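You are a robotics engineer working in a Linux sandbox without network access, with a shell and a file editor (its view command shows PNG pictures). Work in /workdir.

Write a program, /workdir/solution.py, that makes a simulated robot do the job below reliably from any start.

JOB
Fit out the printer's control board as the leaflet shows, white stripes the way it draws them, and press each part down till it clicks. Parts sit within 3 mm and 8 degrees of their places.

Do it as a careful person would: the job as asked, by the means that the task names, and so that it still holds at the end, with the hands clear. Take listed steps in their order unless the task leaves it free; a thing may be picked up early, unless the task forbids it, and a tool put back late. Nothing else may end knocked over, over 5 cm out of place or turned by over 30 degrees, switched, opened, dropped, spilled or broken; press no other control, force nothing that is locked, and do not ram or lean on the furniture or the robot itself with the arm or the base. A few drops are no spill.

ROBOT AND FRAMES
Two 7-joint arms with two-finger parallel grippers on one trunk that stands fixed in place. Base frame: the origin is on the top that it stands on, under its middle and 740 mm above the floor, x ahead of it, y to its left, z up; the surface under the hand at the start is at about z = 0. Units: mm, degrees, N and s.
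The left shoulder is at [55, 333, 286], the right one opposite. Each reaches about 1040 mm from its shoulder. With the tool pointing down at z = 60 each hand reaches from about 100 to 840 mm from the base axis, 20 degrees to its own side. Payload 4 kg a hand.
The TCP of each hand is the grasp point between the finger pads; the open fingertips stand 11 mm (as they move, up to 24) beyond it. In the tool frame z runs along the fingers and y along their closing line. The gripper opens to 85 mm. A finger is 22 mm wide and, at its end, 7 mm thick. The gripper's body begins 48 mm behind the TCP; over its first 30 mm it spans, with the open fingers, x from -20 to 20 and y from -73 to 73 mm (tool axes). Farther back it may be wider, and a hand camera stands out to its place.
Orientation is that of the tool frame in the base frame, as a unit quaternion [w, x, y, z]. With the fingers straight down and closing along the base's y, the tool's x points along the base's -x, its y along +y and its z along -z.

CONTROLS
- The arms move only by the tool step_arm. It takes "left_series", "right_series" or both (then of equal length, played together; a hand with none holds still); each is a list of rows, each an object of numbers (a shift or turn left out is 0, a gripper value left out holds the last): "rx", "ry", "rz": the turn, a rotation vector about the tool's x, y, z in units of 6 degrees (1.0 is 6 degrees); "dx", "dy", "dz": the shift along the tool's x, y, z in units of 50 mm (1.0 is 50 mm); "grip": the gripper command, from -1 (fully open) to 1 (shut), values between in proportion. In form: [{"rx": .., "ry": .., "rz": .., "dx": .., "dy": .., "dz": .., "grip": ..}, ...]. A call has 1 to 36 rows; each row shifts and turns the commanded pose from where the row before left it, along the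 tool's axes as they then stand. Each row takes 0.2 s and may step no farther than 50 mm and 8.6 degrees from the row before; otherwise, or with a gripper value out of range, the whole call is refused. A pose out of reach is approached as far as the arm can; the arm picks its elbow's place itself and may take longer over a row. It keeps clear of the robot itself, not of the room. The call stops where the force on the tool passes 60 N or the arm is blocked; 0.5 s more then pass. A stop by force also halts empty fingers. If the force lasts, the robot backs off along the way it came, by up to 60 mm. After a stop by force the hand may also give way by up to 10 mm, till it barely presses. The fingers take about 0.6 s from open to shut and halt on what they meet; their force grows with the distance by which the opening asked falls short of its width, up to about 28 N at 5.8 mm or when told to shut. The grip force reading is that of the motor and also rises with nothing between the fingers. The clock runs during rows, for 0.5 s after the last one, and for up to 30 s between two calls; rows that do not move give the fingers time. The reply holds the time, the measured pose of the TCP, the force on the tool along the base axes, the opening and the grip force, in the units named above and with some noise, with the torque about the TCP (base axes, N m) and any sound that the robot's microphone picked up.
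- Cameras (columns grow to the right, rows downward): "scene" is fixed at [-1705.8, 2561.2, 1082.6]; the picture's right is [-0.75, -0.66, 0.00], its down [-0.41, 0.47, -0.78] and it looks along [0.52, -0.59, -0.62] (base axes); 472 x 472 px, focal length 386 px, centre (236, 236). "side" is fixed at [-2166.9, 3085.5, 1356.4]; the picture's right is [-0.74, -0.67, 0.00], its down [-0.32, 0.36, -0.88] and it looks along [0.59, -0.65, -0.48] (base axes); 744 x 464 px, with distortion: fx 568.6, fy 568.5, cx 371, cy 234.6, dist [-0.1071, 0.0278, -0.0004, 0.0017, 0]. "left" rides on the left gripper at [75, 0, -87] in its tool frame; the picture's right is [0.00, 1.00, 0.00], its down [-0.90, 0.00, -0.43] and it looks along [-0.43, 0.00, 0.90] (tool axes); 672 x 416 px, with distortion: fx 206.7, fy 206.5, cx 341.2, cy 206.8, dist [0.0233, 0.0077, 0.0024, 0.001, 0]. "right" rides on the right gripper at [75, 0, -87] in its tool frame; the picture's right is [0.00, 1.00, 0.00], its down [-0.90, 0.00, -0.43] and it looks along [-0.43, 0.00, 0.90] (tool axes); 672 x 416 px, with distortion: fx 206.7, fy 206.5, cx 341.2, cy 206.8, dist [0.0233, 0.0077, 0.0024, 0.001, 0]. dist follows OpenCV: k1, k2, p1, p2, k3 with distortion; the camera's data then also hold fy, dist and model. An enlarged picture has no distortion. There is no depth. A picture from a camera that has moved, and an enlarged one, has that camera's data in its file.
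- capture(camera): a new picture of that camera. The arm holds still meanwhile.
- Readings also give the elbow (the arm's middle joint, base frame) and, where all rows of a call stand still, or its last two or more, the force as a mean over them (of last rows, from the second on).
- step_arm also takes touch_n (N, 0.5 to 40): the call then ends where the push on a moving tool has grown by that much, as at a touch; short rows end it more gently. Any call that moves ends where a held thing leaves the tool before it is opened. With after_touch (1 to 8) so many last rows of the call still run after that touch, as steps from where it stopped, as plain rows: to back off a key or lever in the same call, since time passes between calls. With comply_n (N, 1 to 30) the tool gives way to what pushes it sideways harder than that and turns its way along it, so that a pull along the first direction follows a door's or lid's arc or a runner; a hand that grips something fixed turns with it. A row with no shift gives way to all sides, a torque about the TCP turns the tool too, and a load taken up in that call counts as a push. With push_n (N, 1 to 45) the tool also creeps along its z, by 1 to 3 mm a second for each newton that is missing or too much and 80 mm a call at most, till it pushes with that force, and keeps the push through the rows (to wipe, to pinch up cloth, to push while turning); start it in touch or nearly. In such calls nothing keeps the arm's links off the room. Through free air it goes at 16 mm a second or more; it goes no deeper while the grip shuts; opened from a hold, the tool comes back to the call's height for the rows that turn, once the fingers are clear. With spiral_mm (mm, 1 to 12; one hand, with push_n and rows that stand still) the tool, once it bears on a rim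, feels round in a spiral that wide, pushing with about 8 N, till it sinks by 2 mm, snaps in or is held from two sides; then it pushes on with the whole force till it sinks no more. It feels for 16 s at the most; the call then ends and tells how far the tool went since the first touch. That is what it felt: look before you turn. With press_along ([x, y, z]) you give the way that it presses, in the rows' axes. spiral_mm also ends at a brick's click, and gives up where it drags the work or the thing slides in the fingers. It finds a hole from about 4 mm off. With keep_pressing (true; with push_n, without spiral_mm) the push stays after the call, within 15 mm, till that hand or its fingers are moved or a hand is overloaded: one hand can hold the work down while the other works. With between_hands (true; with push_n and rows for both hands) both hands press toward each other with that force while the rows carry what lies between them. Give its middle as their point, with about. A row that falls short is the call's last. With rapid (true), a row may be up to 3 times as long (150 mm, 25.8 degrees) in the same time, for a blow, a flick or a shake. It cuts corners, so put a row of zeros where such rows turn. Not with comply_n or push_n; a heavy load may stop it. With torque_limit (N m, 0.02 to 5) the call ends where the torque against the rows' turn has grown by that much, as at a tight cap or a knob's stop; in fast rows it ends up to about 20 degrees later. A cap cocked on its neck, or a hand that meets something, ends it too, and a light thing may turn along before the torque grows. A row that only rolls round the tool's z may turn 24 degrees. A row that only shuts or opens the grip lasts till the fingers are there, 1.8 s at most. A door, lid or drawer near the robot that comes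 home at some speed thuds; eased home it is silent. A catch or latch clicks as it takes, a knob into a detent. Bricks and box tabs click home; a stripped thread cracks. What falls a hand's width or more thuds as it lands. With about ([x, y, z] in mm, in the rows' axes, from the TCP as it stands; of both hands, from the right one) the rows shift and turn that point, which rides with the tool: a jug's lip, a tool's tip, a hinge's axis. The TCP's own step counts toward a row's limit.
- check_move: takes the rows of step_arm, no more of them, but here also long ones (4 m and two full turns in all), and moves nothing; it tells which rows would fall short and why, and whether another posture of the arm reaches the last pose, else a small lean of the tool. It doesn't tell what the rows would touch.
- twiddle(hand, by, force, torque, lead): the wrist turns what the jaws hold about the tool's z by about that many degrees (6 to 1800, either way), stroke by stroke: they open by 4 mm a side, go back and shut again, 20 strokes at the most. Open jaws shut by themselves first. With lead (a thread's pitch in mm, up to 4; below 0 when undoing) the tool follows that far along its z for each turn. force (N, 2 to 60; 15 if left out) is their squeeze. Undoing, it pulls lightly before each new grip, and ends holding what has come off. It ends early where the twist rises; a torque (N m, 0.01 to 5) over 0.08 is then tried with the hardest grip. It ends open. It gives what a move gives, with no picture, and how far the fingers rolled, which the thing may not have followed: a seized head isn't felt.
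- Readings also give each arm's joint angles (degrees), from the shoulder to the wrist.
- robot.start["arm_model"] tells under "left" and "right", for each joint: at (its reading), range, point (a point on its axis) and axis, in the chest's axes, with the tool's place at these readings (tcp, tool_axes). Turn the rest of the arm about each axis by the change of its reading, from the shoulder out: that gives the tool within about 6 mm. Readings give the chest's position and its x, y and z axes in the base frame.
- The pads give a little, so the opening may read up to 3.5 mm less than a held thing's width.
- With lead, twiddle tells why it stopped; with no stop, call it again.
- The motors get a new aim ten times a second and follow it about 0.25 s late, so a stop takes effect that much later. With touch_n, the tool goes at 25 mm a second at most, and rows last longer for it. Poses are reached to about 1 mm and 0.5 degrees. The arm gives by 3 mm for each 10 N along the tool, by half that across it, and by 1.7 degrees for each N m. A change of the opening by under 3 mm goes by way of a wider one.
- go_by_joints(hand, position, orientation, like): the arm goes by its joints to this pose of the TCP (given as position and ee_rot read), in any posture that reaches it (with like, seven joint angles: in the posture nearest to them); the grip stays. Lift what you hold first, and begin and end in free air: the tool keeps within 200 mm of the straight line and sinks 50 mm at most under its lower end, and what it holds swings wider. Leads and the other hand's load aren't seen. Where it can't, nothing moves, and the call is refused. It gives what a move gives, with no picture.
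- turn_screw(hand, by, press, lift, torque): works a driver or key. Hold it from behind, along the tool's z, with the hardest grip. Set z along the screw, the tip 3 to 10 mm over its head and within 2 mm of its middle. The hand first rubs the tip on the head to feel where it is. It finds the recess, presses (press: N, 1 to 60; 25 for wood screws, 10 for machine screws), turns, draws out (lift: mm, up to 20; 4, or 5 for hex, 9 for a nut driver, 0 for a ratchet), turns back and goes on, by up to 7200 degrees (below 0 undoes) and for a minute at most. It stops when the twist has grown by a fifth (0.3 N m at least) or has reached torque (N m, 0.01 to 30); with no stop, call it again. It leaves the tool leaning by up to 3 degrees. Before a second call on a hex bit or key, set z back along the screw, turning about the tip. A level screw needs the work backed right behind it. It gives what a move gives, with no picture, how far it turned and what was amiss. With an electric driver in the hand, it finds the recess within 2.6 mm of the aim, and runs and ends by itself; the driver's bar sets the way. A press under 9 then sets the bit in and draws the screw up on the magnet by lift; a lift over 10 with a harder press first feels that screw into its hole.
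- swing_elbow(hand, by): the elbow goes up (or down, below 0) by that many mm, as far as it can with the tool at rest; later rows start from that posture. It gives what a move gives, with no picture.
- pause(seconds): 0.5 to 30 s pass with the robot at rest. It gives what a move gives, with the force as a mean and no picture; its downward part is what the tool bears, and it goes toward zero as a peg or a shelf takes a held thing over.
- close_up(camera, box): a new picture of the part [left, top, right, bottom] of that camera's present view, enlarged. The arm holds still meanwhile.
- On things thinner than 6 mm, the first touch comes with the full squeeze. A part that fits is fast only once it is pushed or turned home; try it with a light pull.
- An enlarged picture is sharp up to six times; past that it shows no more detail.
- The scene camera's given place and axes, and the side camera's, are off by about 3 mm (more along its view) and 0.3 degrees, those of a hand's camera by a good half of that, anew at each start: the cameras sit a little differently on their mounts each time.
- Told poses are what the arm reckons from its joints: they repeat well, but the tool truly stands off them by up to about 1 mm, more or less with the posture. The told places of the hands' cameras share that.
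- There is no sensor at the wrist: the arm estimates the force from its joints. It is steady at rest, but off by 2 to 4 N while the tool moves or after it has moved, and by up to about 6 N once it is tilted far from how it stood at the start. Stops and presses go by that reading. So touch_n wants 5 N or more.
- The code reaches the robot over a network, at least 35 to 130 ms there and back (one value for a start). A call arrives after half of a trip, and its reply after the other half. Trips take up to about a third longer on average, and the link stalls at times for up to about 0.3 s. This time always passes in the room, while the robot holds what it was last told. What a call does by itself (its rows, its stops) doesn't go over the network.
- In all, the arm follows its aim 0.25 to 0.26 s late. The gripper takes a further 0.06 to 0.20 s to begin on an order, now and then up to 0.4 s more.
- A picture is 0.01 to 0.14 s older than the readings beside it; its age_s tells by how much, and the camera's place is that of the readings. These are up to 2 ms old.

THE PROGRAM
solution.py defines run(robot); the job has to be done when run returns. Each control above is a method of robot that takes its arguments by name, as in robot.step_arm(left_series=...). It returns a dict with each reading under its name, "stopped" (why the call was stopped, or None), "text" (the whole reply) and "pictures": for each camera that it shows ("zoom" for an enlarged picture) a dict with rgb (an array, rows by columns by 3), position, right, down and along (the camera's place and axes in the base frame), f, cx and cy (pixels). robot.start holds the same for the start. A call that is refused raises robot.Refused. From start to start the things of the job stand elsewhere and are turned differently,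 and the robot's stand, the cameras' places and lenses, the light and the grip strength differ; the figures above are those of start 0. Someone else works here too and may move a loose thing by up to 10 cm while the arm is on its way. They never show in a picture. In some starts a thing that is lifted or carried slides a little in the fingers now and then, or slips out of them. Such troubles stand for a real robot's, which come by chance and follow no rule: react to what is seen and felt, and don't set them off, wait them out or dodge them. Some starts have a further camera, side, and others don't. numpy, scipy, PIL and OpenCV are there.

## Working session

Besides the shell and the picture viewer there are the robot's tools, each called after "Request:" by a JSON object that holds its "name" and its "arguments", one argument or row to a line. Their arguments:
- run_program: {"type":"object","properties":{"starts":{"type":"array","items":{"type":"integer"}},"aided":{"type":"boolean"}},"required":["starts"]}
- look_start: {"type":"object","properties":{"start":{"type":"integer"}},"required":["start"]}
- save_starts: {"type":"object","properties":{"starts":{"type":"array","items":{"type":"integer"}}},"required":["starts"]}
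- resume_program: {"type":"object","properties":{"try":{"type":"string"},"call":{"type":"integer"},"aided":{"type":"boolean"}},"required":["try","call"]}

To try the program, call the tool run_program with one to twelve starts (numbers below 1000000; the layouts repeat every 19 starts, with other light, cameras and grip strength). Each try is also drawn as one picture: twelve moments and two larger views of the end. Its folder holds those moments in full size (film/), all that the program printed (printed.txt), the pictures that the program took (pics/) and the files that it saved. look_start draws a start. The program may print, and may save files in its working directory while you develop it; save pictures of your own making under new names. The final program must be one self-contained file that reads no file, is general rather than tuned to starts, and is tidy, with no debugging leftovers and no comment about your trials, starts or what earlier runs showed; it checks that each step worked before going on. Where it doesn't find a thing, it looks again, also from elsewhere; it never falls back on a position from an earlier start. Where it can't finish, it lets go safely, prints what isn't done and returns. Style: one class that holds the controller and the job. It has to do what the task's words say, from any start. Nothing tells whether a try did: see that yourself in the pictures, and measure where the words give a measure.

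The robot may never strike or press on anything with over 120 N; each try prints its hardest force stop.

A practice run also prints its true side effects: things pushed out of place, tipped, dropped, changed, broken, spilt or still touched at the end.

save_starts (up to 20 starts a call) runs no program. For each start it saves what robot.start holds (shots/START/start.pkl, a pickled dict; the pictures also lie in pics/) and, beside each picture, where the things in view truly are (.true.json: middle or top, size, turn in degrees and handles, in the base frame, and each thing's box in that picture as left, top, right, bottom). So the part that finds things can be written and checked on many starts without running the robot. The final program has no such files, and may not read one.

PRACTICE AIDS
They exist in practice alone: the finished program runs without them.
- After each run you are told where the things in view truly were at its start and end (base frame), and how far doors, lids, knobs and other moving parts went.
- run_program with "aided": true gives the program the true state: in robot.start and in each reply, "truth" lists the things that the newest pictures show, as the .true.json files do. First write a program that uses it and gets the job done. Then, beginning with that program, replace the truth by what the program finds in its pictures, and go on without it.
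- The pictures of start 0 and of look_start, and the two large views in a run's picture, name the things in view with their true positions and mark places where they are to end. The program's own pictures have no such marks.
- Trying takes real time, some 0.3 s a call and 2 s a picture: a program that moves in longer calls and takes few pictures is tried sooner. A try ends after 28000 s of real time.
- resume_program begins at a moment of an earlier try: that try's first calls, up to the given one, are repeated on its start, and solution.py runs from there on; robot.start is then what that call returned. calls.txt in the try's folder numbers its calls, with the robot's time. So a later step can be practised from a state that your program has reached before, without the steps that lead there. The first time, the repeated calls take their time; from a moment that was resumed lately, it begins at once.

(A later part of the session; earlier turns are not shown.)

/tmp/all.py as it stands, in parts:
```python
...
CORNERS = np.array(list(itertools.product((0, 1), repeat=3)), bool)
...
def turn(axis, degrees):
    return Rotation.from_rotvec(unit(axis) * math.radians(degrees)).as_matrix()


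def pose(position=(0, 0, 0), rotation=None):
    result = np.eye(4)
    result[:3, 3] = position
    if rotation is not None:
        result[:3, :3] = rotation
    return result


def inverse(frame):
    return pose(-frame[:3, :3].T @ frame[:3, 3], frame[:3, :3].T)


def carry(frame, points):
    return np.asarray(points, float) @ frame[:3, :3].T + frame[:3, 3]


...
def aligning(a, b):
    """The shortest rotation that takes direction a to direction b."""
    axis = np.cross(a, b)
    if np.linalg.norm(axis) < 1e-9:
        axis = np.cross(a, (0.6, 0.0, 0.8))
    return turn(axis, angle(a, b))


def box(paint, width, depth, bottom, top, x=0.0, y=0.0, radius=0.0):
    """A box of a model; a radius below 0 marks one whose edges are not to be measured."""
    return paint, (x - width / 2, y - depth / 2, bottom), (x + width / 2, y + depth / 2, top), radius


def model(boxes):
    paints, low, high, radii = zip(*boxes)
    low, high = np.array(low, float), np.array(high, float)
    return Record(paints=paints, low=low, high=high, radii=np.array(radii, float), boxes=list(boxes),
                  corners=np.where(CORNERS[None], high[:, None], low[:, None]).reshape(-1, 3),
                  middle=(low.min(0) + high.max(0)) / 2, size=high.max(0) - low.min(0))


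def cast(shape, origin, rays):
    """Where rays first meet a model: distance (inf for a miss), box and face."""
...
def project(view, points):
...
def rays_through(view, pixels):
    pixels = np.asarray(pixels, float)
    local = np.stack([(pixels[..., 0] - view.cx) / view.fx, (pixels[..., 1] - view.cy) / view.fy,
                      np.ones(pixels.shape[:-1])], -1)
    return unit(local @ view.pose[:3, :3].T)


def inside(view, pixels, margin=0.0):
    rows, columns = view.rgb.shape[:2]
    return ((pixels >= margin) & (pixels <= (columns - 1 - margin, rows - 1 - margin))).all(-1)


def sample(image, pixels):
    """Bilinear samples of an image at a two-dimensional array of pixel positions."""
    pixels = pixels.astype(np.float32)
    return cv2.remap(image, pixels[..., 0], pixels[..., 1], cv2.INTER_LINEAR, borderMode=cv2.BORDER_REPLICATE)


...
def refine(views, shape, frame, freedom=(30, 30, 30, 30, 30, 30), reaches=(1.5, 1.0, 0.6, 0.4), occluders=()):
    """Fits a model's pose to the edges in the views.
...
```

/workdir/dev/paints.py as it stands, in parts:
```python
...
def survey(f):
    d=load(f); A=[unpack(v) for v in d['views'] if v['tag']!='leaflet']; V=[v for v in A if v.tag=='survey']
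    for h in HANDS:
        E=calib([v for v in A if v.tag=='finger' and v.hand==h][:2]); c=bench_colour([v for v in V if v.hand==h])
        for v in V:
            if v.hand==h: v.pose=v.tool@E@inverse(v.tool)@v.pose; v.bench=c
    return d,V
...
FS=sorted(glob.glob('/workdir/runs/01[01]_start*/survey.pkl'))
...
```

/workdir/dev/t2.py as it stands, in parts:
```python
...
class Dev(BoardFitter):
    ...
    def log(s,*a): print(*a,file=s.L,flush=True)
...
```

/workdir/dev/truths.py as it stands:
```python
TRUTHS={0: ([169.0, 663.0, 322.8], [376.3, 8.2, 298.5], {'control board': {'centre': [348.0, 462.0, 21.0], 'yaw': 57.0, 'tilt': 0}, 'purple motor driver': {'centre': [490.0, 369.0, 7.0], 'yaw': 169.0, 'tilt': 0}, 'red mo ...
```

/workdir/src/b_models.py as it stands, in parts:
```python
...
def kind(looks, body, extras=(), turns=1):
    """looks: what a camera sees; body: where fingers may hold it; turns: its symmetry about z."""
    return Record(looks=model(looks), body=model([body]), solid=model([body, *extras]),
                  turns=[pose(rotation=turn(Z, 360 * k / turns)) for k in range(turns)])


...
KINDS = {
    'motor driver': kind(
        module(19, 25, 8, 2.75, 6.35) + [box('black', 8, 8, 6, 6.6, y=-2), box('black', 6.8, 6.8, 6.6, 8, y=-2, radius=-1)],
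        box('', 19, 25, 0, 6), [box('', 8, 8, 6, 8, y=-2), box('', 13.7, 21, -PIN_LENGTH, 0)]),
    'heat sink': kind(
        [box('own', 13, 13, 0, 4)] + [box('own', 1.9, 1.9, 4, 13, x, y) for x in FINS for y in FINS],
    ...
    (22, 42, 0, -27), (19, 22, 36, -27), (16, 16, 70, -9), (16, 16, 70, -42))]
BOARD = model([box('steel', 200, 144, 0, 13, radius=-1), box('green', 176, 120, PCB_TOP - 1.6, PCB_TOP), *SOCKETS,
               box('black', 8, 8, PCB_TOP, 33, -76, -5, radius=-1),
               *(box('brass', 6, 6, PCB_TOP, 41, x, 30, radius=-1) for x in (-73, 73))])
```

```bash
cd /workdir && cat > /tmp/v.py <<'E'
exec(open('/workdir/dev/paints.py').read())
d,V=survey(FS[3]); print(FS[3],len(V))
for k,t in d['truth'].items(): print(k,{a:b for a,b in t.items() if a not in('name','box')})
ims=[np.clip(v.rgb[...,::-1],0,255).astype(np.uint8) for v in V]
rows=[]
for i in range(0,24,4):
    a=ims[i:i+4]; rows.append(cv2.resize(np.vstack([np.hstack([a[0],a[2]]),np.hstack([a[1],a[3]])]),None,fx=.5,fy=.5,interpolation=cv2.INTER_AREA))
cv2.imwrite('pics/m.png',np.vstack([np.hstack(rows[:2]),np.hstack(rows[2:4]),np.hstack(rows[4:])]))
E
python3 /tmp/v.py
```

```text
/workdir/runs/010_start23/survey.pkl 24
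control board {'centre': [417.0, 102.0, 21.0], 'size': [200.0, 144.0, 41.0], 'yaw': -90.0, 'tilt': 0, 'foot_top_z': [0.0, 41.0]}
purple motor driver {'centre': [281.0, 15.0, 7.0], 'size': [19.0, 25.0, 14.0], 'yaw': -78.0, 'tilt': 0, 'foot_top_z': [0.0, 14.0]}
green motor driver {'centre': [273.0, 197.0, 7.0], 'size': [19.0, 25.0, 14.0], 'yaw': -129.0, 'tilt': 0, 'foot_top_z': [0.0, 14.0]}
orange motor driver {'centre': [399.0, 331.0, 11.0], 'size': [19.0, 25.0, 14.0], 'yaw': -142.0, 'tilt': 0, 'foot_top_z': [4.0, 18.0]}
processor module {'centre': [215.0, 147.0, 7.0], 'size': [22.0, 42.0, 15.0], 'yaw': 129.0, 'tilt': 0, 'foot_top_z': [0.0, 15.0]}
bed relay {'centre': [219.0, 63.0, 12.0], 'size': [19.0, 22.0, 24.0], 'yaw': 90.0, 'tilt': 0, 'foot_top_z': [0.0, 24.0]}
blue fuse {'centre': [402.0, -203.0, 11.0], 'size': [5.0, 19.0, 19.0], 'yaw': 1.0, 'tilt': 61, 'foot_top_z': [1.0, 21.0]}
red fuse {'centre': [352.0, -71.0, 7.0], 'size': [5.0, 19.0, 19.0], 'yaw': -89.0, 'tilt': 90, 'foot_top_z': [0.0, 15.0]}
green terminal plug {'centre': [305.0, 55.0, 12.0], 'size': [16.0, 16.0, 23.0], 'yaw': -29.0, 'tilt': 0, 'foot_top_z': [0.0, 23.0]}
grey terminal plug {'centre': [293.0, -272.0, 12.0], 'size': [16.0, 16.0, 23.0], 'yaw': 89.0, 'tilt': 0, 'foot_top_z': [0.0, 23.0]}
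purple heat sink {'centre': [289.0, 477.0, 7.0], 'size': [13.0, 13.0, 13.0], 'yaw': 21.0, 'tilt': 0, 'foot_top_z': [0.0, 13.0]}
green heat sink {'centre': [223.0, 286.0, 11.0], 'size': [13.0, 13.0, 13.0], 'yaw': -101.0, 'tilt': 0, 'foot_top_z': [4.0, 17.0]}
red heat sink {'centre': [191.0, 257.0, 7.0], 'size': [13.0, 13.0, 13.0], 'yaw': -29.0, 'tilt': 0, 'foot_top_z': [0.0, 13.0]}
fan bridge {'centre': [554.0, 422.0, 24.0], 'size': [162.0, 44.0, 47.0], 'yaw': 51.0, 'tilt': 0, 'foot_top_z': [0.0, 47.0]}
blue lead {'centre': [313.0, -640.0, 3.0], 'corners': [[313.0, -880.0, 8.0], [313.0, -880.0, 8.0], [313.0, -400.0, 8.0], [313.0, -400.0, 8.0]], 'top_z': 8.0}
red lead {'centre': [361.0, -640.0, 3.0], 'corners': [[361.0, -800.0, 8.0], [361.0, -800.0, 8.0], [361.0, -480.0, 8.0], [361.0, -480.0, 8.0]], 'top_z': 8.0}
orange heat sink {'centre': [153.0, 344.0, 7.0], 'size': [13.0, 13.0, 13.0], 'yaw': 162.0, 'tilt': 0, 'foot_top_z': [0.0, 13.0]}
red motor driver {'centre': [137.0, 280.0, 7.0], 'size': [19.0, 25.0, 14.0], 'yaw': 32.0, 'tilt': 0, 'foot_top_z': [0.0, 14.0]}
black plug {'centre': [385.0, -330.0, 8.0], 'size': [17.0, 15.0, 45.0], 'yaw': 0.0, 'tilt': 90, 'foot_top_z': [0.0, 15.0]}
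yellow plug {'centre': [337.0, -328.0, 8.0], 'size': [17.0, 15.0, 48.0], 'yaw': 0.0, 'tilt': 90, 'foot_top_z': [0.0, 15.0]}
board leaflet {'centre': [586.0, 102.0, 133.0], 'size': [420.0, 193.0, 265.0], 'yaw': -90.0, 'tilt': 0, 'foot_top_z': [0.0, 265.0]}
right module tray {'centre': [292.0, -161.0, 7.0], 'size': [160.0, 230.0, 14.0], 'yaw': -89.0, 'tilt': 0, 'foot_top_z': [0.0, 14.0]}
left module tray {'centre': [318.0, 350.0, 7.0], 'size': [160.0, 230.0, 14.0], 'yaw': -90.0, 'tilt': 0, 'foot_top_z': [0.0, 14.0]}
```

View /workdir/pics/m.png

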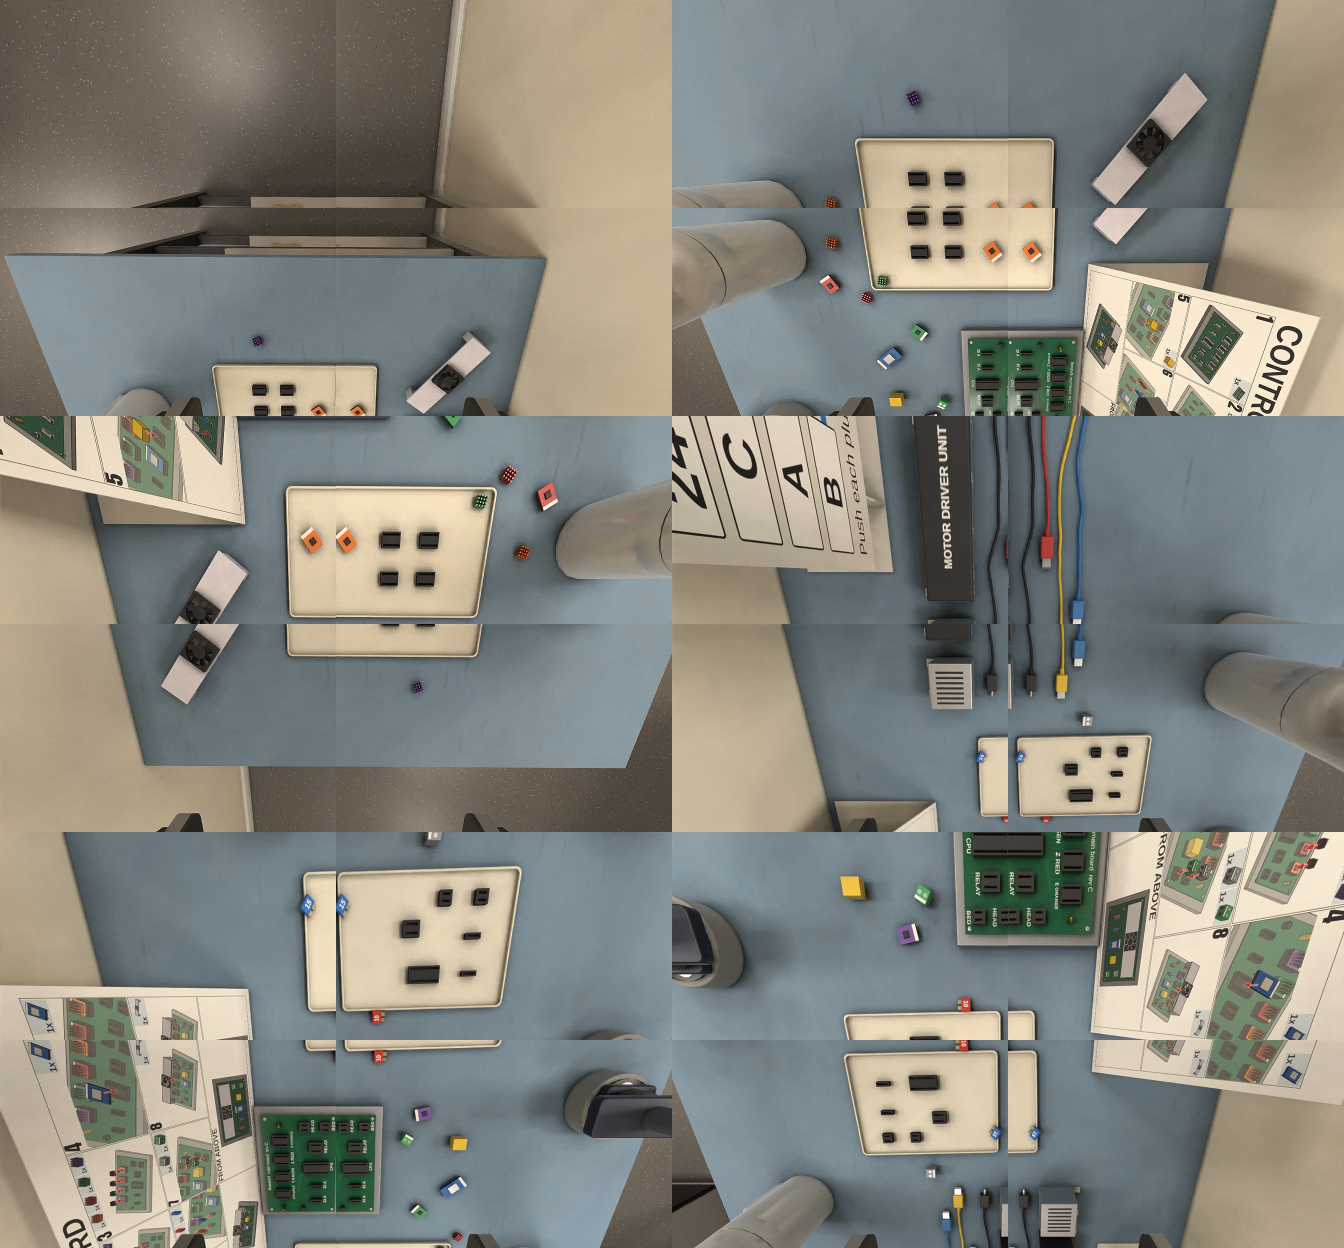

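```bash
cd /workdir
python3 - <<'E'
exec(open('/workdir/dev/truths.py').read())
names={}
for k,(a,b,T) in TRUTHS.items():
    for n,t in T.items(): names.setdefault(n,[]).append((t['centre'],t.get('size')))
for n,v in names.items():
    if any(w in n for w in ('driver','sink','fuse','terminal','relay','processor')) and 'unit' not in n: continue
    import numpy as np
    c=np.array([x[0] for x in v]); print(n,len(v),v[0][1],c.min(0),c.max(0))
E
cat > src/e_paint.py <<'E'


# ------------------------------------------------------------------ colours
# Tones are hue, saturation and brightness, balanced so that the bench always has the same colour.

BENCH_COLOUR = np.array([109, 128, 143]) / 143
ANY_HUE = (-180, 360)
PAINTS = {
    'bench': ((192, 217), (0.15, 0.32), (0.3, 1.35)),
    'blue': ((205, 232), (0.34, 2), (0.3, 9)),
    'green': ((110, 170), (0.2, 2), (0.15, 9)),
    'red': ((-15, 11), (0.25, 2), (0.2, 9)),
    'orange': ((12, 33), (0.38, 2), (0.2, 9)),
    'yellow': ((35, 60), (0.42, 2), (0.4, 9)),
    'purple': ((245, 295), (0.2, 2), (0.15, 9)),
    'brass': ((28, 62), (0.08, 0.6), (0.45, 9)),
    'tray': ((20, 65), (0.06, 0.28), (0.6, 1.9)),
    'black': (ANY_HUE, (-1, 0.2), (-1, 0.58)),
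    'grey': (ANY_HUE, (-1, 0.11), (0.45, 1.35)),
    'pale': (ANY_HUE, (-1, 0.11), (0.7, 1.8)),
    'steel': (ANY_HUE, (-1, 0.14), (0.45, 9)),
    'white': (ANY_HUE, (-1, 0.16), (1.15, 9)),
}


def bench_colour(views):
    """The commonest bluish colour in some pictures."""
    logs = np.log(np.vstack([view.rgb[::8, ::8].reshape(-1, 3) for view in views]) + 6)
    tints, blueness = logs - logs.mean(1, keepdims=True), logs[:, 2] - logs[:, 0]
    colour = np.median(logs[blueness > np.percentile(blueness, 80)], 0)
    for _ in range(5):
        alike = (np.linalg.norm(tints - colour + colour.mean(), axis=1) < 0.06) & (abs(logs.mean(1) - colour.mean()) < 0.4)
        colour = np.median(logs[alike], 0)
    return np.exp(colour)


def tones_of(view, bench):
    balanced = (cv2.GaussianBlur(view.rgb, (0, 0), 0.7) + 6) * (BENCH_COLOUR / bench).astype(np.float32)
    tones = cv2.cvtColor(balanced, cv2.COLOR_RGB2HSV)
    tones[..., 0] = (tones[..., 0] + 35) % 360 - 35
    return tones


def share(tones, paint):
    """How well each pixel's tone suits a paint, from 0 to 1."""
    result = 1.0
    for k, ((low, high), softness) in enumerate(zip(PAINTS[paint], (10, 0.06, 0.2))):
        result = result * np.clip(np.minimum(tones[..., k] - low, high - tones[..., k]) / softness + 0.5, 0, 1)
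    return result


def paint_of(name, colour):
    return colour if name in ('own', 'print') else name


def silhouette(view, shape, frame, margin, boxes=None):
    """The pixels that a model's boxes, grown by a margin, cover."""
    mask = np.zeros(view.rgb.shape[:2], np.uint8)
    grown = carry(frame, shape.corners.reshape(-1, 8, 3) + margin * (2 * CORNERS - 1))
    for corners in grown if boxes is None else grown[boxes]:
        if ((corners - view.pose[:3, 3]) @ view.pose[:3, 2]).max() > 20:
            cv2.fillConvexPoly(mask, cv2.convexHull(project(view, corners).clip(-2e4, 2e4).astype(np.int32)), 1)
    return mask.view(bool)


# ------------------------------------------------------------------ the plan of the bench
# A plan is an array with a row for each CELL mm along y and a column for each along x.

CELL = 2.0
PLAN_X, PLAN_Y = np.arange(0, 860, CELL), np.arange(-780, 1100, CELL)


def plan_of(view, image, height):
    """An image of a view laid on the level plane at a height; NaN where it doesn't reach."""
    lens = np.array([[view.fx, 0, view.cx], [0, view.fy, view.cy], [0, 0, 1]])
    plane = np.array([[CELL, 0, PLAN_X[0]], [0, CELL, PLAN_Y[0]], [0, 0, height], [0, 0, 1]])
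    return cv2.warpPerspective(image.astype(np.float32), lens @ inverse(view.pose)[:3] @ plane, (len(PLAN_X), len(PLAN_Y)),
                               flags=cv2.INTER_LINEAR | cv2.WARP_INVERSE_MAP, borderValue=np.nan)


def paint_plan(views, paint, height):
    """How much of a paint the views show, on average, at each place at a height."""
    total, count = 0.0, 1e-3
    for view in views:
        plan = plan_of(view, share(view.tones, paint), height)
        total, count = total + np.nan_to_num(plan), count + np.isfinite(plan)
    return (total / count).astype(np.float32)


def locate(views, shape, colour, ring=0.0):
    """Where a big flat model stands on the bench, by its paints from above, and how well they match.

    ring is how much bare bench is looked for round it.
    """
    step = 2 * CELL
    reach = math.ceil((np.hypot(*shape.size[:2]) / 2 + ring) / step)
    line = np.arange(-2 * reach, 2 * reach + 1) * CELL
    spots = np.stack([*np.meshgrid(line, line), np.full((len(line),) * 2, 100.0)], -1)
    distance, which, _ = cast(shape, spots.reshape(-1, 3), np.tile(-Z, (spots[..., 0].size, 1)))
    paints = np.where(np.isfinite(distance), np.array([paint_of(name, colour) for name in shape.paints])[which], '')
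    paints[(paints == '') & (abs(spots[..., :2]) < shape.size[:2] / 2 + ring).all(-1).ravel()] = 'bench'
    layers = []
    for paint in set(paints) - {''}:
        mask = paints == paint
        height = np.median(np.maximum(0, 100 - distance[mask]))
        layers.append((cv2.pyrDown(paint_plan(views, paint, height)), mask.reshape(len(line), -1) / np.float32(mask.sum() ** 0.75)))
    best, full = (-1, None), sum(kernel.sum() for _, kernel in layers) / 4
    for yaw in range(0, 360, 5):
        rotation = cv2.getRotationMatrix2D((2 * reach, 2 * reach), -yaw, 1)
        score = sum(cv2.filter2D(plan, -1, cv2.pyrDown(cv2.warpAffine(kernel, rotation, kernel.shape)), borderType=cv2.BORDER_CONSTANT)
                    for plan, kernel in layers)
        _, top, _, (column, row) = cv2.minMaxLoc(score)
        if top > best[0]:
            best = top, pose((PLAN_X[2 * column], PLAN_Y[2 * row], 0), turn(Z, yaw))
    return best[1], best[0] / full
E
python3 - <<'E'
import re
s=open('/workdir/src/b_models.py').read()
s=s.rstrip('\n')+'''


def tray(holders):
    return model([box('tray', 160, 230, 0, 4, radius=-1), *(box('tray', 160, 4, 4, 14, 0, y) for y in (-113, 113)),
                  *(box('tray', 4, 230, 4, 14, x) for x in (-78, 78)),
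                  *(box('black', width, depth, 4, 13, x, y) for width, depth, x, y in holders)])


TRAYS = [tray((19, 25, x, y) for x in (-28, 20) for y in (-30, 22)),
         tray([(19, 22, 18, 22), (22, 42, -36, 2), (16, 16, 50, -20), (16, 16, 50, -66), (7, 20, -36, -61), (7, 20, 8, -61)])]
'''
open('/workdir/src/b_models.py','w').write(s)
E
cat > dev/o_loc.py <<'E'
exec(open('/workdir/dev/paints.py').read())
def prep(f):
    d,V=survey(f)
    for v in V: v.tones=tones_of(v,np.exp(v.bench))
    return d,V
if __name__=='__main__':
  for f in FS:
    d,V=prep(f); out=[f[-19:-11]]; t0=time.time()
    for n,shape,ring,sym in (('control board',BOARD,0,360),('left module tray',TRAYS[0],8,360),('right module tray',TRAYS[1],8,360),('fan bridge',KINDS['fan bridge'].looks,8,180)):
        F,s=locate(V,shape,'pale',ring); W=[v for v in V if inside(v,project(v,F[:3,3]),-100)]
        G,su=refine(W,shape,F,(6,6,.5,.2,.2,4),(7,5,3,2))
        t=d['truth'].get(n)
        if t is None: out.append(f'| {s:.2f} {su:.2f} none'); continue
        e=lambda F:(np.linalg.norm(F[:2,3]-t['centre'][:2]),(math.degrees(math.atan2(F[1,0],F[0,0]))-t['yaw']+sym/2)%sym-sym/2)
        out.append('| %.2f %.2f %.0f,%.0f>%.1f,%.1f'%(s,su,*e(F),*e(G)))
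    print(*out,'%.0fs'%(time.time()-t0),flush=True)
E
python3 dev/o_loc.py
```

```text
control board 19 None [ 189. -100.   21.] [464. 462.  21.]
fan bridge 19 None [314. 118.  24.] [620. 814.  24.]
blue plug 6 None [ 313. -552.    8.] [ 363. -328.    8.]
board leaflet 13 None [532. -67. 133.] [632. 450. 133.]
wiring chart 3 None [ 542. -590.  174.] [ 642. -290.  174.]
left module tray 9 None [318. 194.   7.] [391. 700.   7.]
blue lead 11 None [ 263. -790.    3.] [ 363. -590.    3.]
yellow lead 8 None [ 287. -730.    3.] [ 387. -530.    3.]
red lead 5 None [ 311. -740.    3.] [ 411. -590.    3.]
yellow plug 10 None [ 337. -478.    8.] [ 387. -178.    8.]
black plug 9 None [ 335. -680.    8.] [ 435. -180.    8.]
right module tray 13 None [ 268. -334.    7.] [391. -16.   7.]
red plug 2 None [ 311. -672.    8.] [ 411. -408.    8.]
_start19 | 0.65 0.57 2,-2>1.7,0.3 | 0.73 0.62 0,-0>1.0,-0.0 | 0.77 0.57 none | 0.67 0.77 3,-3>1.4,-0.4 9s
_start20 | 0.72 0.69 2,-1>0.8,-0.4 | 0.76 0.49 0,-0>1.4,-0.3 | 0.80 0.54 3,-2>2.1,-0.3 | 0.79 0.61 2,2>1.4,-0.3 10s
_start21 | 0.72 0.71 1,1>1.3,0.9 | 0.81 0.70 none | 0.81 0.54 0,-0>1.3,-0.0 | 0.78 0.90 2,-0>0.4,0.2 8s
_start23 | 0.71 0.70 4,-0>1.8,0.3 | 0.81 0.48 3,-0>2.4,0.0 | 0.79 0.54 1,-1>1.2,0.4 | 0.78 0.79 3,-1>2.3,0.1 10s
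_start24 | 0.73 0.59 3,-0>1.3,0.1 | 0.82 0.56 none | 0.80 0.66 2,1>1.5,0.3 | 0.80 0.75 6,-2>2.0,0.3 9s
_start25 | 0.67 0.69 2,2>0.5,-0.4 | 0.79 0.57 none | 0.79 0.61 none | 0.78 0.77 4,1>0.5,-0.2 9s
_start26 | 0.73 0.71 2,-0>1.5,0.4 | 0.81 0.52 1,-1>1.1,0.3 | 0.79 0.61 4,-2>1.0,0.1 | 0.79 0.68 3,-1>2.6,-0.0 8s
_start27 | 0.63 0.55 3,1>1.4,0.3 | 0.82 0.52 none | 0.77 0.56 2,-2>0.8,-0.4 | 0.78 0.53 6,-1>1.7,-0.0 8s
_start28 | 0.70 0.61 3,2>1.5,0.1 | 0.81 0.68 none | 0.78 0.62 1,2>0.6,-0.1 | 0.81 0.81 1,1>1.1,-0.3 8s
_start29 | 0.68 0.57 1,1>0.7,0.3 | 0.81 0.55 0,-0>1.1,-0.2 | 0.80 0.54 2,1>0.9,0.3 | 0.79 0.65 2,1>1.5,-0.1 8s
_start30 | 0.70 0.59 3,-0>1.6,-0.3 | 0.80 0.52 none | 0.79 0.70 4,-0>1.4,-0.1 | 0.79 0.53 4,2>1.3,-0.3 9s
_start31 | 0.72 0.64 2,1>0.8,0.2 | 0.81 0.59 none | 0.80 0.48 none | 0.80 0.79 3,-1>0.5,-0.2 9s
_start32 | 0.73 0.72 2,1>0.7,0.0 | 0.79 0.57 4,-1>2.8,-0.8 | 0.79 0.61 2,-1>1.3,-0.1 | 0.77 0.56 3,-2>1.6,-0.7 9s
_start33 | 0.72 0.65 3,-0>0.7,0.0 | 0.81 0.62 3,-0>0.2,-0.5 | 0.80 0.52 0,-0>2.0,-0.1 | 0.78 0.91 4,-0>1.0,-0.0 9s
_start34 | 0.69 0.64 0,-3>2.5,-0.4 | 0.80 0.53 none | 0.79 0.47 none | 0.79 0.76 3,-1>1.6,0.1 10s
_start35 | 0.67 0.60 1,-2>0.4,-0.2 | 0.80 0.44 3,-0>1.8,-0.1 | 0.79 0.51 1,1>1.4,-0.4 | 0.78 0.61 3,-1>1.6,-0.3 8s
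_start36 | 0.73 0.56 2,-0>1.2,-0.0 | 0.79 0.52 none | 0.77 0.58 none | 0.79 0.60 1,-2>0.5,-0.1 9s
_start37 | 0.70 0.72 3,-0>0.5,-0.2 | 0.80 0.44 none | 0.79 0.59 none | 0.80 0.58 2,-1>2.4,-0.5 10s
_start41 | 0.48 0.18 762,177>759.9,178.5 | 0.80 0.53 3,-0>1.3,0.0 | 0.74 0.39 4,3>2.5,-0.1 | 0.78 0.36 3,-1>3.5,-0.4 9s
```

```bash
cd /workdir && cat > /tmp/v.py <<'E'
exec(open('/workdir/dev/o_loc.py').read().split("if __name__")[0])
d,V=prep(FS[-1]); print([ (v.hand,np.exp(v.bench).round()) for v in V[::12]])
ims=[np.clip(v.rgb[...,::-1],0,255).astype(np.uint8) for v in V]
rows=[]
for i in range(0,24,4):
    a=ims[i:i+4]; rows.append(cv2.resize(np.vstack([np.hstack([a[0],a[2]]),np.hstack([a[1],a[3]])]),None,fx=.5,fy=.5,interpolation=cv2.INTER_AREA))
cv2.imwrite('pics/m.png',np.vstack([np.hstack(rows[:2]),np.hstack(rows[2:4]),np.hstack(rows[4:])]))
E
python3 /tmp/v.py
```

```text
[('left', array([117., 133., 143.], dtype=float32)), ('right', array([111., 120., 130.], dtype=float32))]
```

View /workdir/pics/m.png

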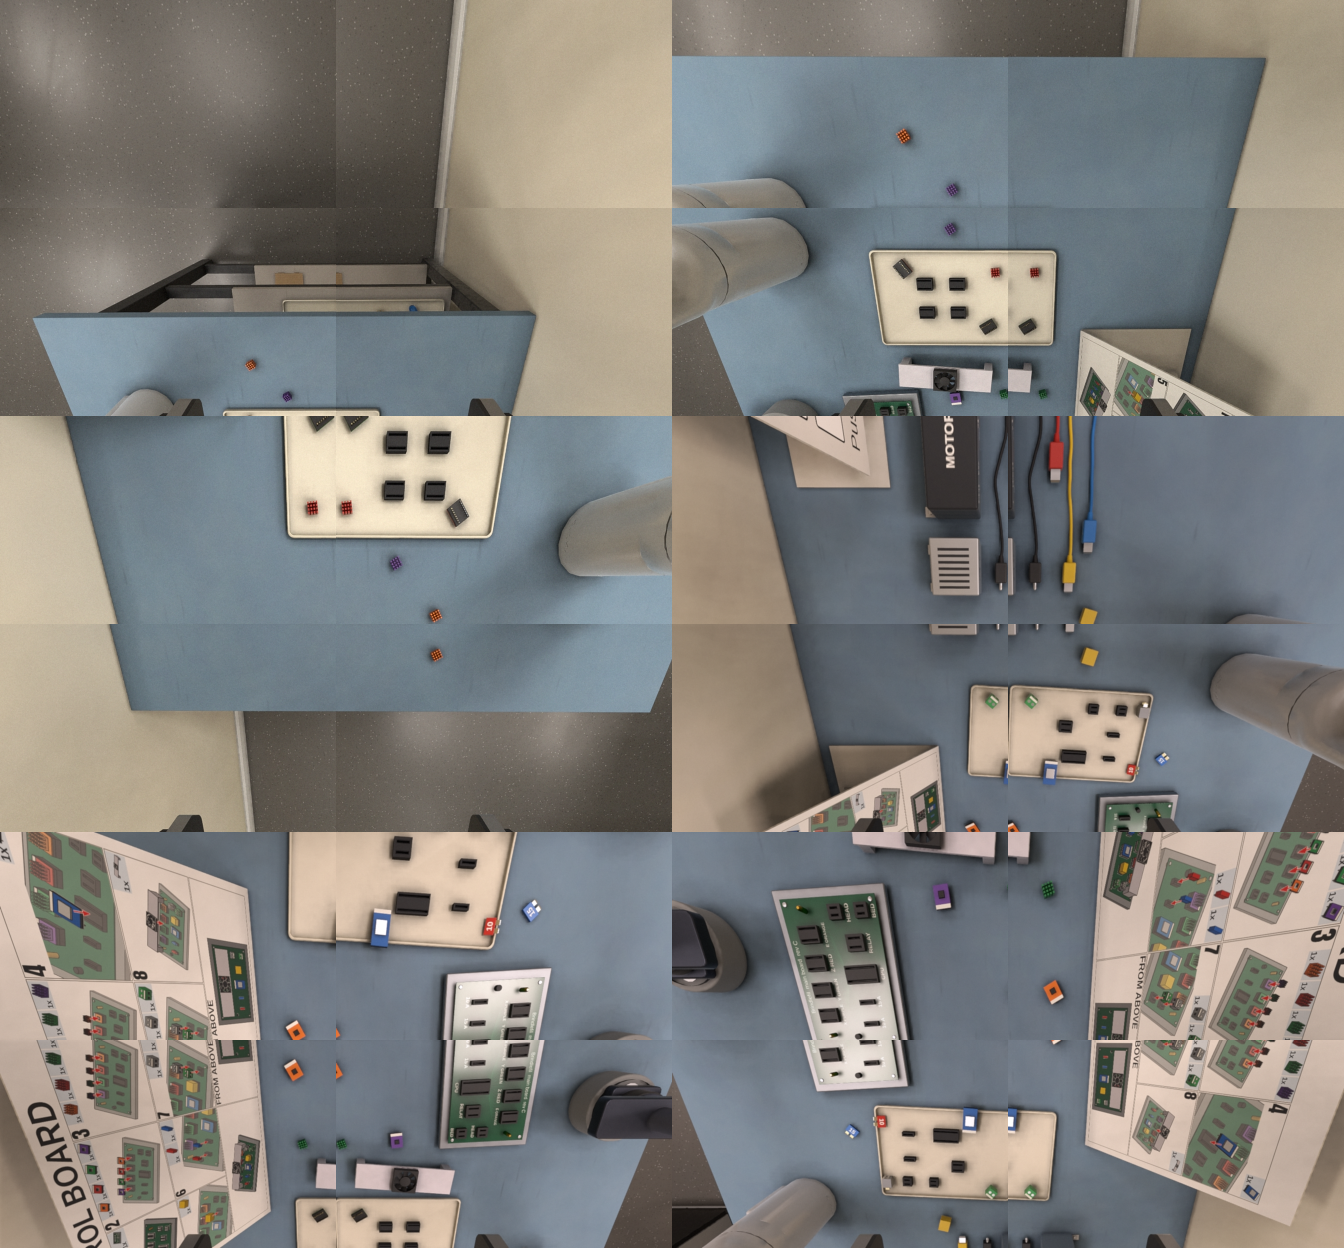

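```bash
cd /workdir && python3 - <<'E'
s=open('src/e_paint.py').read()
s=s.replace('''    """How well each pixel's tone suits a paint, from 0 to 1."""
''','''    """How well each pixel's tone suits a paint, from 0 to 1."""
    if paint == 'lacquer':
        return np.maximum(share(tones, 'green'), 0.8 * share(tones, 'glare'))
''').replace("""    'white': (ANY""","""    'glare': (ANY_HUE, (-1, 0.24), (0.7, 9)),
    'white': (ANY""")
s+='''

def rectangles(mask):
    """Covers a mask with rectangles: first row, first column, rows and columns of each."""
    left = mask.copy()
    for row, column in np.argwhere(mask):
        if left[row, column]:
            columns = np.argmin(np.append(mask[row, column:], False))
            rows = np.argmin(np.append(mask[row:, column:column + columns].all(1), False))
            left[row:row + rows, column:column + columns] = False
            yield row, column, rows, columns


def opened(mask, size):
    """The parts of a plan's mask that are at least so many mm wide."""
    square = np.ones((int(size / CELL) | 1,) * 2, np.uint8)
    return cv2.morphologyEx(mask.astype(np.uint8), cv2.MORPH_OPEN, square).view(bool)


def clutter_boxes(mask, big):
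    """Boxes over unknown things: the wider, the taller, and big ones rise toward the back as an easel does."""
    heights = np.maximum.reduce([mask * 14, opened(mask, 12) * 24, opened(mask, 28) * 50])
    index = np.arange(len(PLAN_X))
    depth = CELL * (index - np.maximum.accumulate(np.where(big & (PLAN_X > 380), 0, index), 1))
    heights = ndimage.maximum_filter(np.maximum(heights, np.minimum(2.1 * depth + 10 * big, 350)), 3)[1::3, 1::3]
    levels, step = (0, 14, 24, 50, 75, 100, 130, 160, 200, 240, 290, 350), 3 * CELL
    return [box('', columns * step, rows * step, 0, top, PLAN_X[1] + (column + (columns - 1) / 2) * step,
                PLAN_Y[1] + (row + (rows - 1) / 2) * step)
            for below, top in zip(levels, levels[1:]) for row, column, rows, columns in rectangles(heights > below)]


def bench_outline(bare):
    """From the plan of bare bench: the plan of the whole bench top, and the pose of the wall behind it."""
    rows, columns = np.nonzero(opened(bare, 14))
    hull = cv2.convexHull(np.column_stack([columns, rows]).astype(np.int32))[:, 0]
    sides = np.roll(hull, -1, 0) - hull
    far = (sides[:, 1] - 5 * abs(sides[:, 0])).argmax()
    slope = sides[far, 0] / sides[far, 1]
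    corner = round(hull[far, 0] - slope * hull[far, 1])
    top = cv2.fillConvexPoly(np.zeros(bare.shape, np.uint8), cv2.convexHull(np.vstack([hull, (corner, 0)]).astype(np.int32)), 1)
    return ndimage.binary_erosion(top, iterations=3), pose((PLAN_X[0] + CELL * corner, PLAN_Y[0], 0), turn(Z, -math.degrees(slope)))
'''
open('src/e_paint.py','w').write(s)
s=open('src/b_models.py').read()
s=s.replace("box('green', 176, 120","box('lacquer', 176, 120")
open('src/b_models.py','w').write(s)
E
cat > src/f_match.py <<'E'


# ------------------------------------------------------------------ telling a part and its pose

PATCH, SPINS = 32, 36


def templates(shape):
    """How a model looks from all round: the axes of each look in its frame, and a mask for each paint."""
    heights = np.linspace(-1, 1, 242)[1:-1]
    around = np.arange(len(heights)) * math.pi * (3 - math.sqrt(5))
    level = np.sqrt(1 - heights ** 2)
    axes = np.array([aligning(Z, along) for along in np.column_stack([level * np.cos(around), level * np.sin(around), heights])])
    cell = np.linalg.norm(shape.size) / (PATCH - 3)
    line = (np.arange(PATCH) - (PATCH - 1) / 2) * cell
    grid = np.stack([*np.meshgrid(line, line), np.full((PATCH, PATCH), -100)], -1).reshape(-1, 3)
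    labels = []
    for look in axes:
        distance, which, _ = cast(shape, shape.middle + grid @ look.T, np.tile(look[:, 2], (len(grid), 1)))
        labels.append(np.where(np.isfinite(distance), np.array(shape.paints)[which], ''))
    return Record(axes=axes, cell=cell, masks={paint: (np.array(labels) == paint).astype(np.float32) for paint in set(shape.paints)})


def evidence(tones, usual, paint):
    """How much more each pixel speaks for a paint than for the background, from -1 to 1.

    usual is how well the background explains each pixel, and NaN where nothing can be told.
    """
    return np.nan_to_num(np.log((share(tones, paint) + 0.1) / (usual + 0.1)) / math.log(11))


def likely_poses(view, point, kind, colour, count):
    """The poses near a point at which a part best explains a view, each with the area (mm2) that speaks for it."""
    looks, room = kind.templates, 6
    axes = aligning(view.pose[:3, 2], point - view.pose[:3, 3]) @ view.pose[:3, :3]
    side = PATCH + 2 * room
    line = (np.arange(3 * side) - (3 * side - 1) / 2) * looks.cell / 2
    pixels = project(view, point + np.stack(np.meshgrid(line, line), -1) @ axes[:, :2].T)
    tones, usual = sample(view.tones, pixels), np.where(inside(view, pixels), sample(view.usual, pixels), np.nan)
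    scores = 0.0
    for paint, masks in looks.masks.items():
        image = cv2.blur(evidence(tones, usual, paint_of(paint, colour)).astype(np.float32), (3, 3))
        spun = []
        for spin in range(SPINS):
            linear = 2 * turn(Z, 360 * spin / SPINS)[:2, :2]
            matrix = np.column_stack([linear, (3 * side - 1) / 2 - linear.sum(1) * (side - 1) / 2])
            spun.append(cv2.warpAffine(image, matrix, (side, side), flags=cv2.INTER_LINEAR | cv2.WARP_INVERSE_MAP))
        windows = np.lib.stride_tricks.sliding_window_view(np.array(spun), (PATCH, PATCH), (1, 2))
        scores = scores + windows.reshape(-1, PATCH * PATCH) @ masks.T
    scores = scores.reshape(SPINS, -1, len(looks.axes)) * looks.cell ** 2
    shifts, scores = scores.argmax(1).ravel(), scores.max(1).ravel()
    spins = np.array([axes @ turn(Z, 360 * spin / SPINS) for spin in range(SPINS)])
    rotations = (spins[:, None] @ looks.axes.transpose(0, 2, 1)).reshape(-1, 3, 3)
    ranks, found = scores + 0.05 * abs(scores.max()) * (abs(rotations[:, 2]).max(1) > 0.985), []
    while len(found) < count:
        best = ranks.argmax()
        row, column = divmod(shifts[best], 2 * room + 1)
        middle = point + spins[best // len(looks.axes)] @ (column - room, row - room, 0) * looks.cell
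        found.append((pose(middle - rotations[best] @ kind.looks.middle, rotations[best]), scores[best]))
        for same in kind.turns:
            ranks[np.einsum('nij,ij->n', rotations, rotations[best] @ same[:3, :3]) > 2.75] = -np.inf
    return found


def paint_match(views, shape, frame, colour):
    """The area (mm2) that speaks for a model at a pose less that against it, and all its area, over some views."""
    total, area = 0.0, 1e-6
    for view in views:
        outline = project(view, carry(frame, shape.corners))
        grid = np.stack(np.meshgrid(*np.linspace(outline.min(0), outline.max(0), 60).T), -1)
        distance, which, _ = cast(shape, carry(inverse(frame), view.pose[:3, 3]), rays_through(view, grid).reshape(-1, 3) @ frame[:3, :3])
        tones, usual = sample(view.tones, grid).reshape(-1, 3), sample(view.usual, grid).ravel()
        seen = np.isfinite(distance + usual) & inside(view, grid).ravel()
        cell = np.ptp(outline, axis=0).prod() * (np.linalg.norm(carry(frame, shape.middle) - view.pose[:3, 3]) / view.fx / 59) ** 2
        for paint in set(shape.paints):
            some = seen & (np.array(shape.paints)[which] == paint)
            total += cell * evidence(tones[some], usual[some], paint_of(paint, colour)).sum()
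        area += cell * seen.sum()
    return total / max(1, len(views)), area / max(1, len(views))
E
sed -i 's/(.control board.,BOARD,0,360)/("control board",BOARD,8,360)/' dev/o_loc.py; python3 dev/o_loc.py | cut -c1-42
```

```text
_start19 | 0.67 0.57 2,-2>1.7,0.3 | 0.73 0
_start20 | 0.70 0.69 2,-1>0.8,-0.4 | 0.76 
_start21 | 0.69 0.71 1,1>1.3,0.9 | 0.81 0.
_start23 | 0.69 0.70 4,-0>1.8,0.3 | 0.81 0
_start24 | 0.70 0.59 3,-0>1.3,0.1 | 0.82 0
_start25 | 0.70 0.69 2,-3>0.5,-0.4 | 0.79 
_start26 | 0.69 0.71 2,-0>1.5,0.4 | 0.81 0
_start27 | 0.69 0.55 3,1>1.4,0.3 | 0.82 0.
_start28 | 0.68 0.65 1,2>0.8,-0.1 | 0.81 0
_start29 | 0.70 0.57 1,1>0.7,0.3 | 0.81 0.
_start30 | 0.67 0.59 3,-0>1.6,-0.3 | 0.80 
_start31 | 0.69 0.64 2,1>0.8,0.2 | 0.81 0.
_start32 | 0.70 0.72 2,1>0.7,0.0 | 0.79 0.
_start33 | 0.68 0.64 3,-0>0.7,0.0 | 0.81 0
_start34 | 0.71 0.64 0,-3>2.5,-0.4 | 0.80 
_start35 | 0.69 0.61 3,-2>0.4,-0.3 | 0.80 
_start36 | 0.69 0.56 2,-0>1.2,-0.0 | 0.79 
_start37 | 0.68 0.72 3,-0>0.5,-0.2 | 0.80 
_start41 | 0.62 0.45 6,-3>2.1,-0.0 | 0.80 
```

```bash
cd /workdir && wc -l src/* && tail -n 45 src/e_paint.py | head -20 && grep -n "lacquer" src/* | cut -c1-160
```

```text
   92 src/a_geom.py
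   86 src/b_models.py
  195 src/c_fit.py
  171 src/d_arm.py
  159 src/e_paint.py
   79 src/f_match.py
  225 src/m_motion.py
   18 src/n_sight.py
   44 src/p_plan.py
 1069 total
        _, top, _, (column, row) = cv2.minMaxLoc(score)
        if top > best[0]:
            best = top, pose((PLAN_X[2 * column], PLAN_Y[2 * row], 0), turn(Z, yaw))
    return best[1], best[0] / full


def rectangles(mask):
    """Covers a mask with rectangles: first row, first column, rows and columns of each."""
    left = mask.copy()
    for row, column in np.argwhere(mask):
        if left[row, column]:
            columns = np.argmin(np.append(mask[row, column:], False))
            rows = np.argmin(np.append(mask[row:, column:column + columns].all(1), False))
            left[row:row + rows, column:column + columns] = False
            yield row, column, rows, columns


def opened(mask, size):
    """The parts of a plan's mask that are at least so many mm wide."""
    square = np.ones((int(size / CELL) | 1,) * 2, np.uint8)
src/b_models.py:74:BOARD = model([box('steel', 200, 144, 0, 13, radius=-1), box('lacquer', 176, 120, PCB_TOP - 1.6, PCB_TOP), *SOCKETS,
src/e_paint.py:47:    if paint == 'lacquer':
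```

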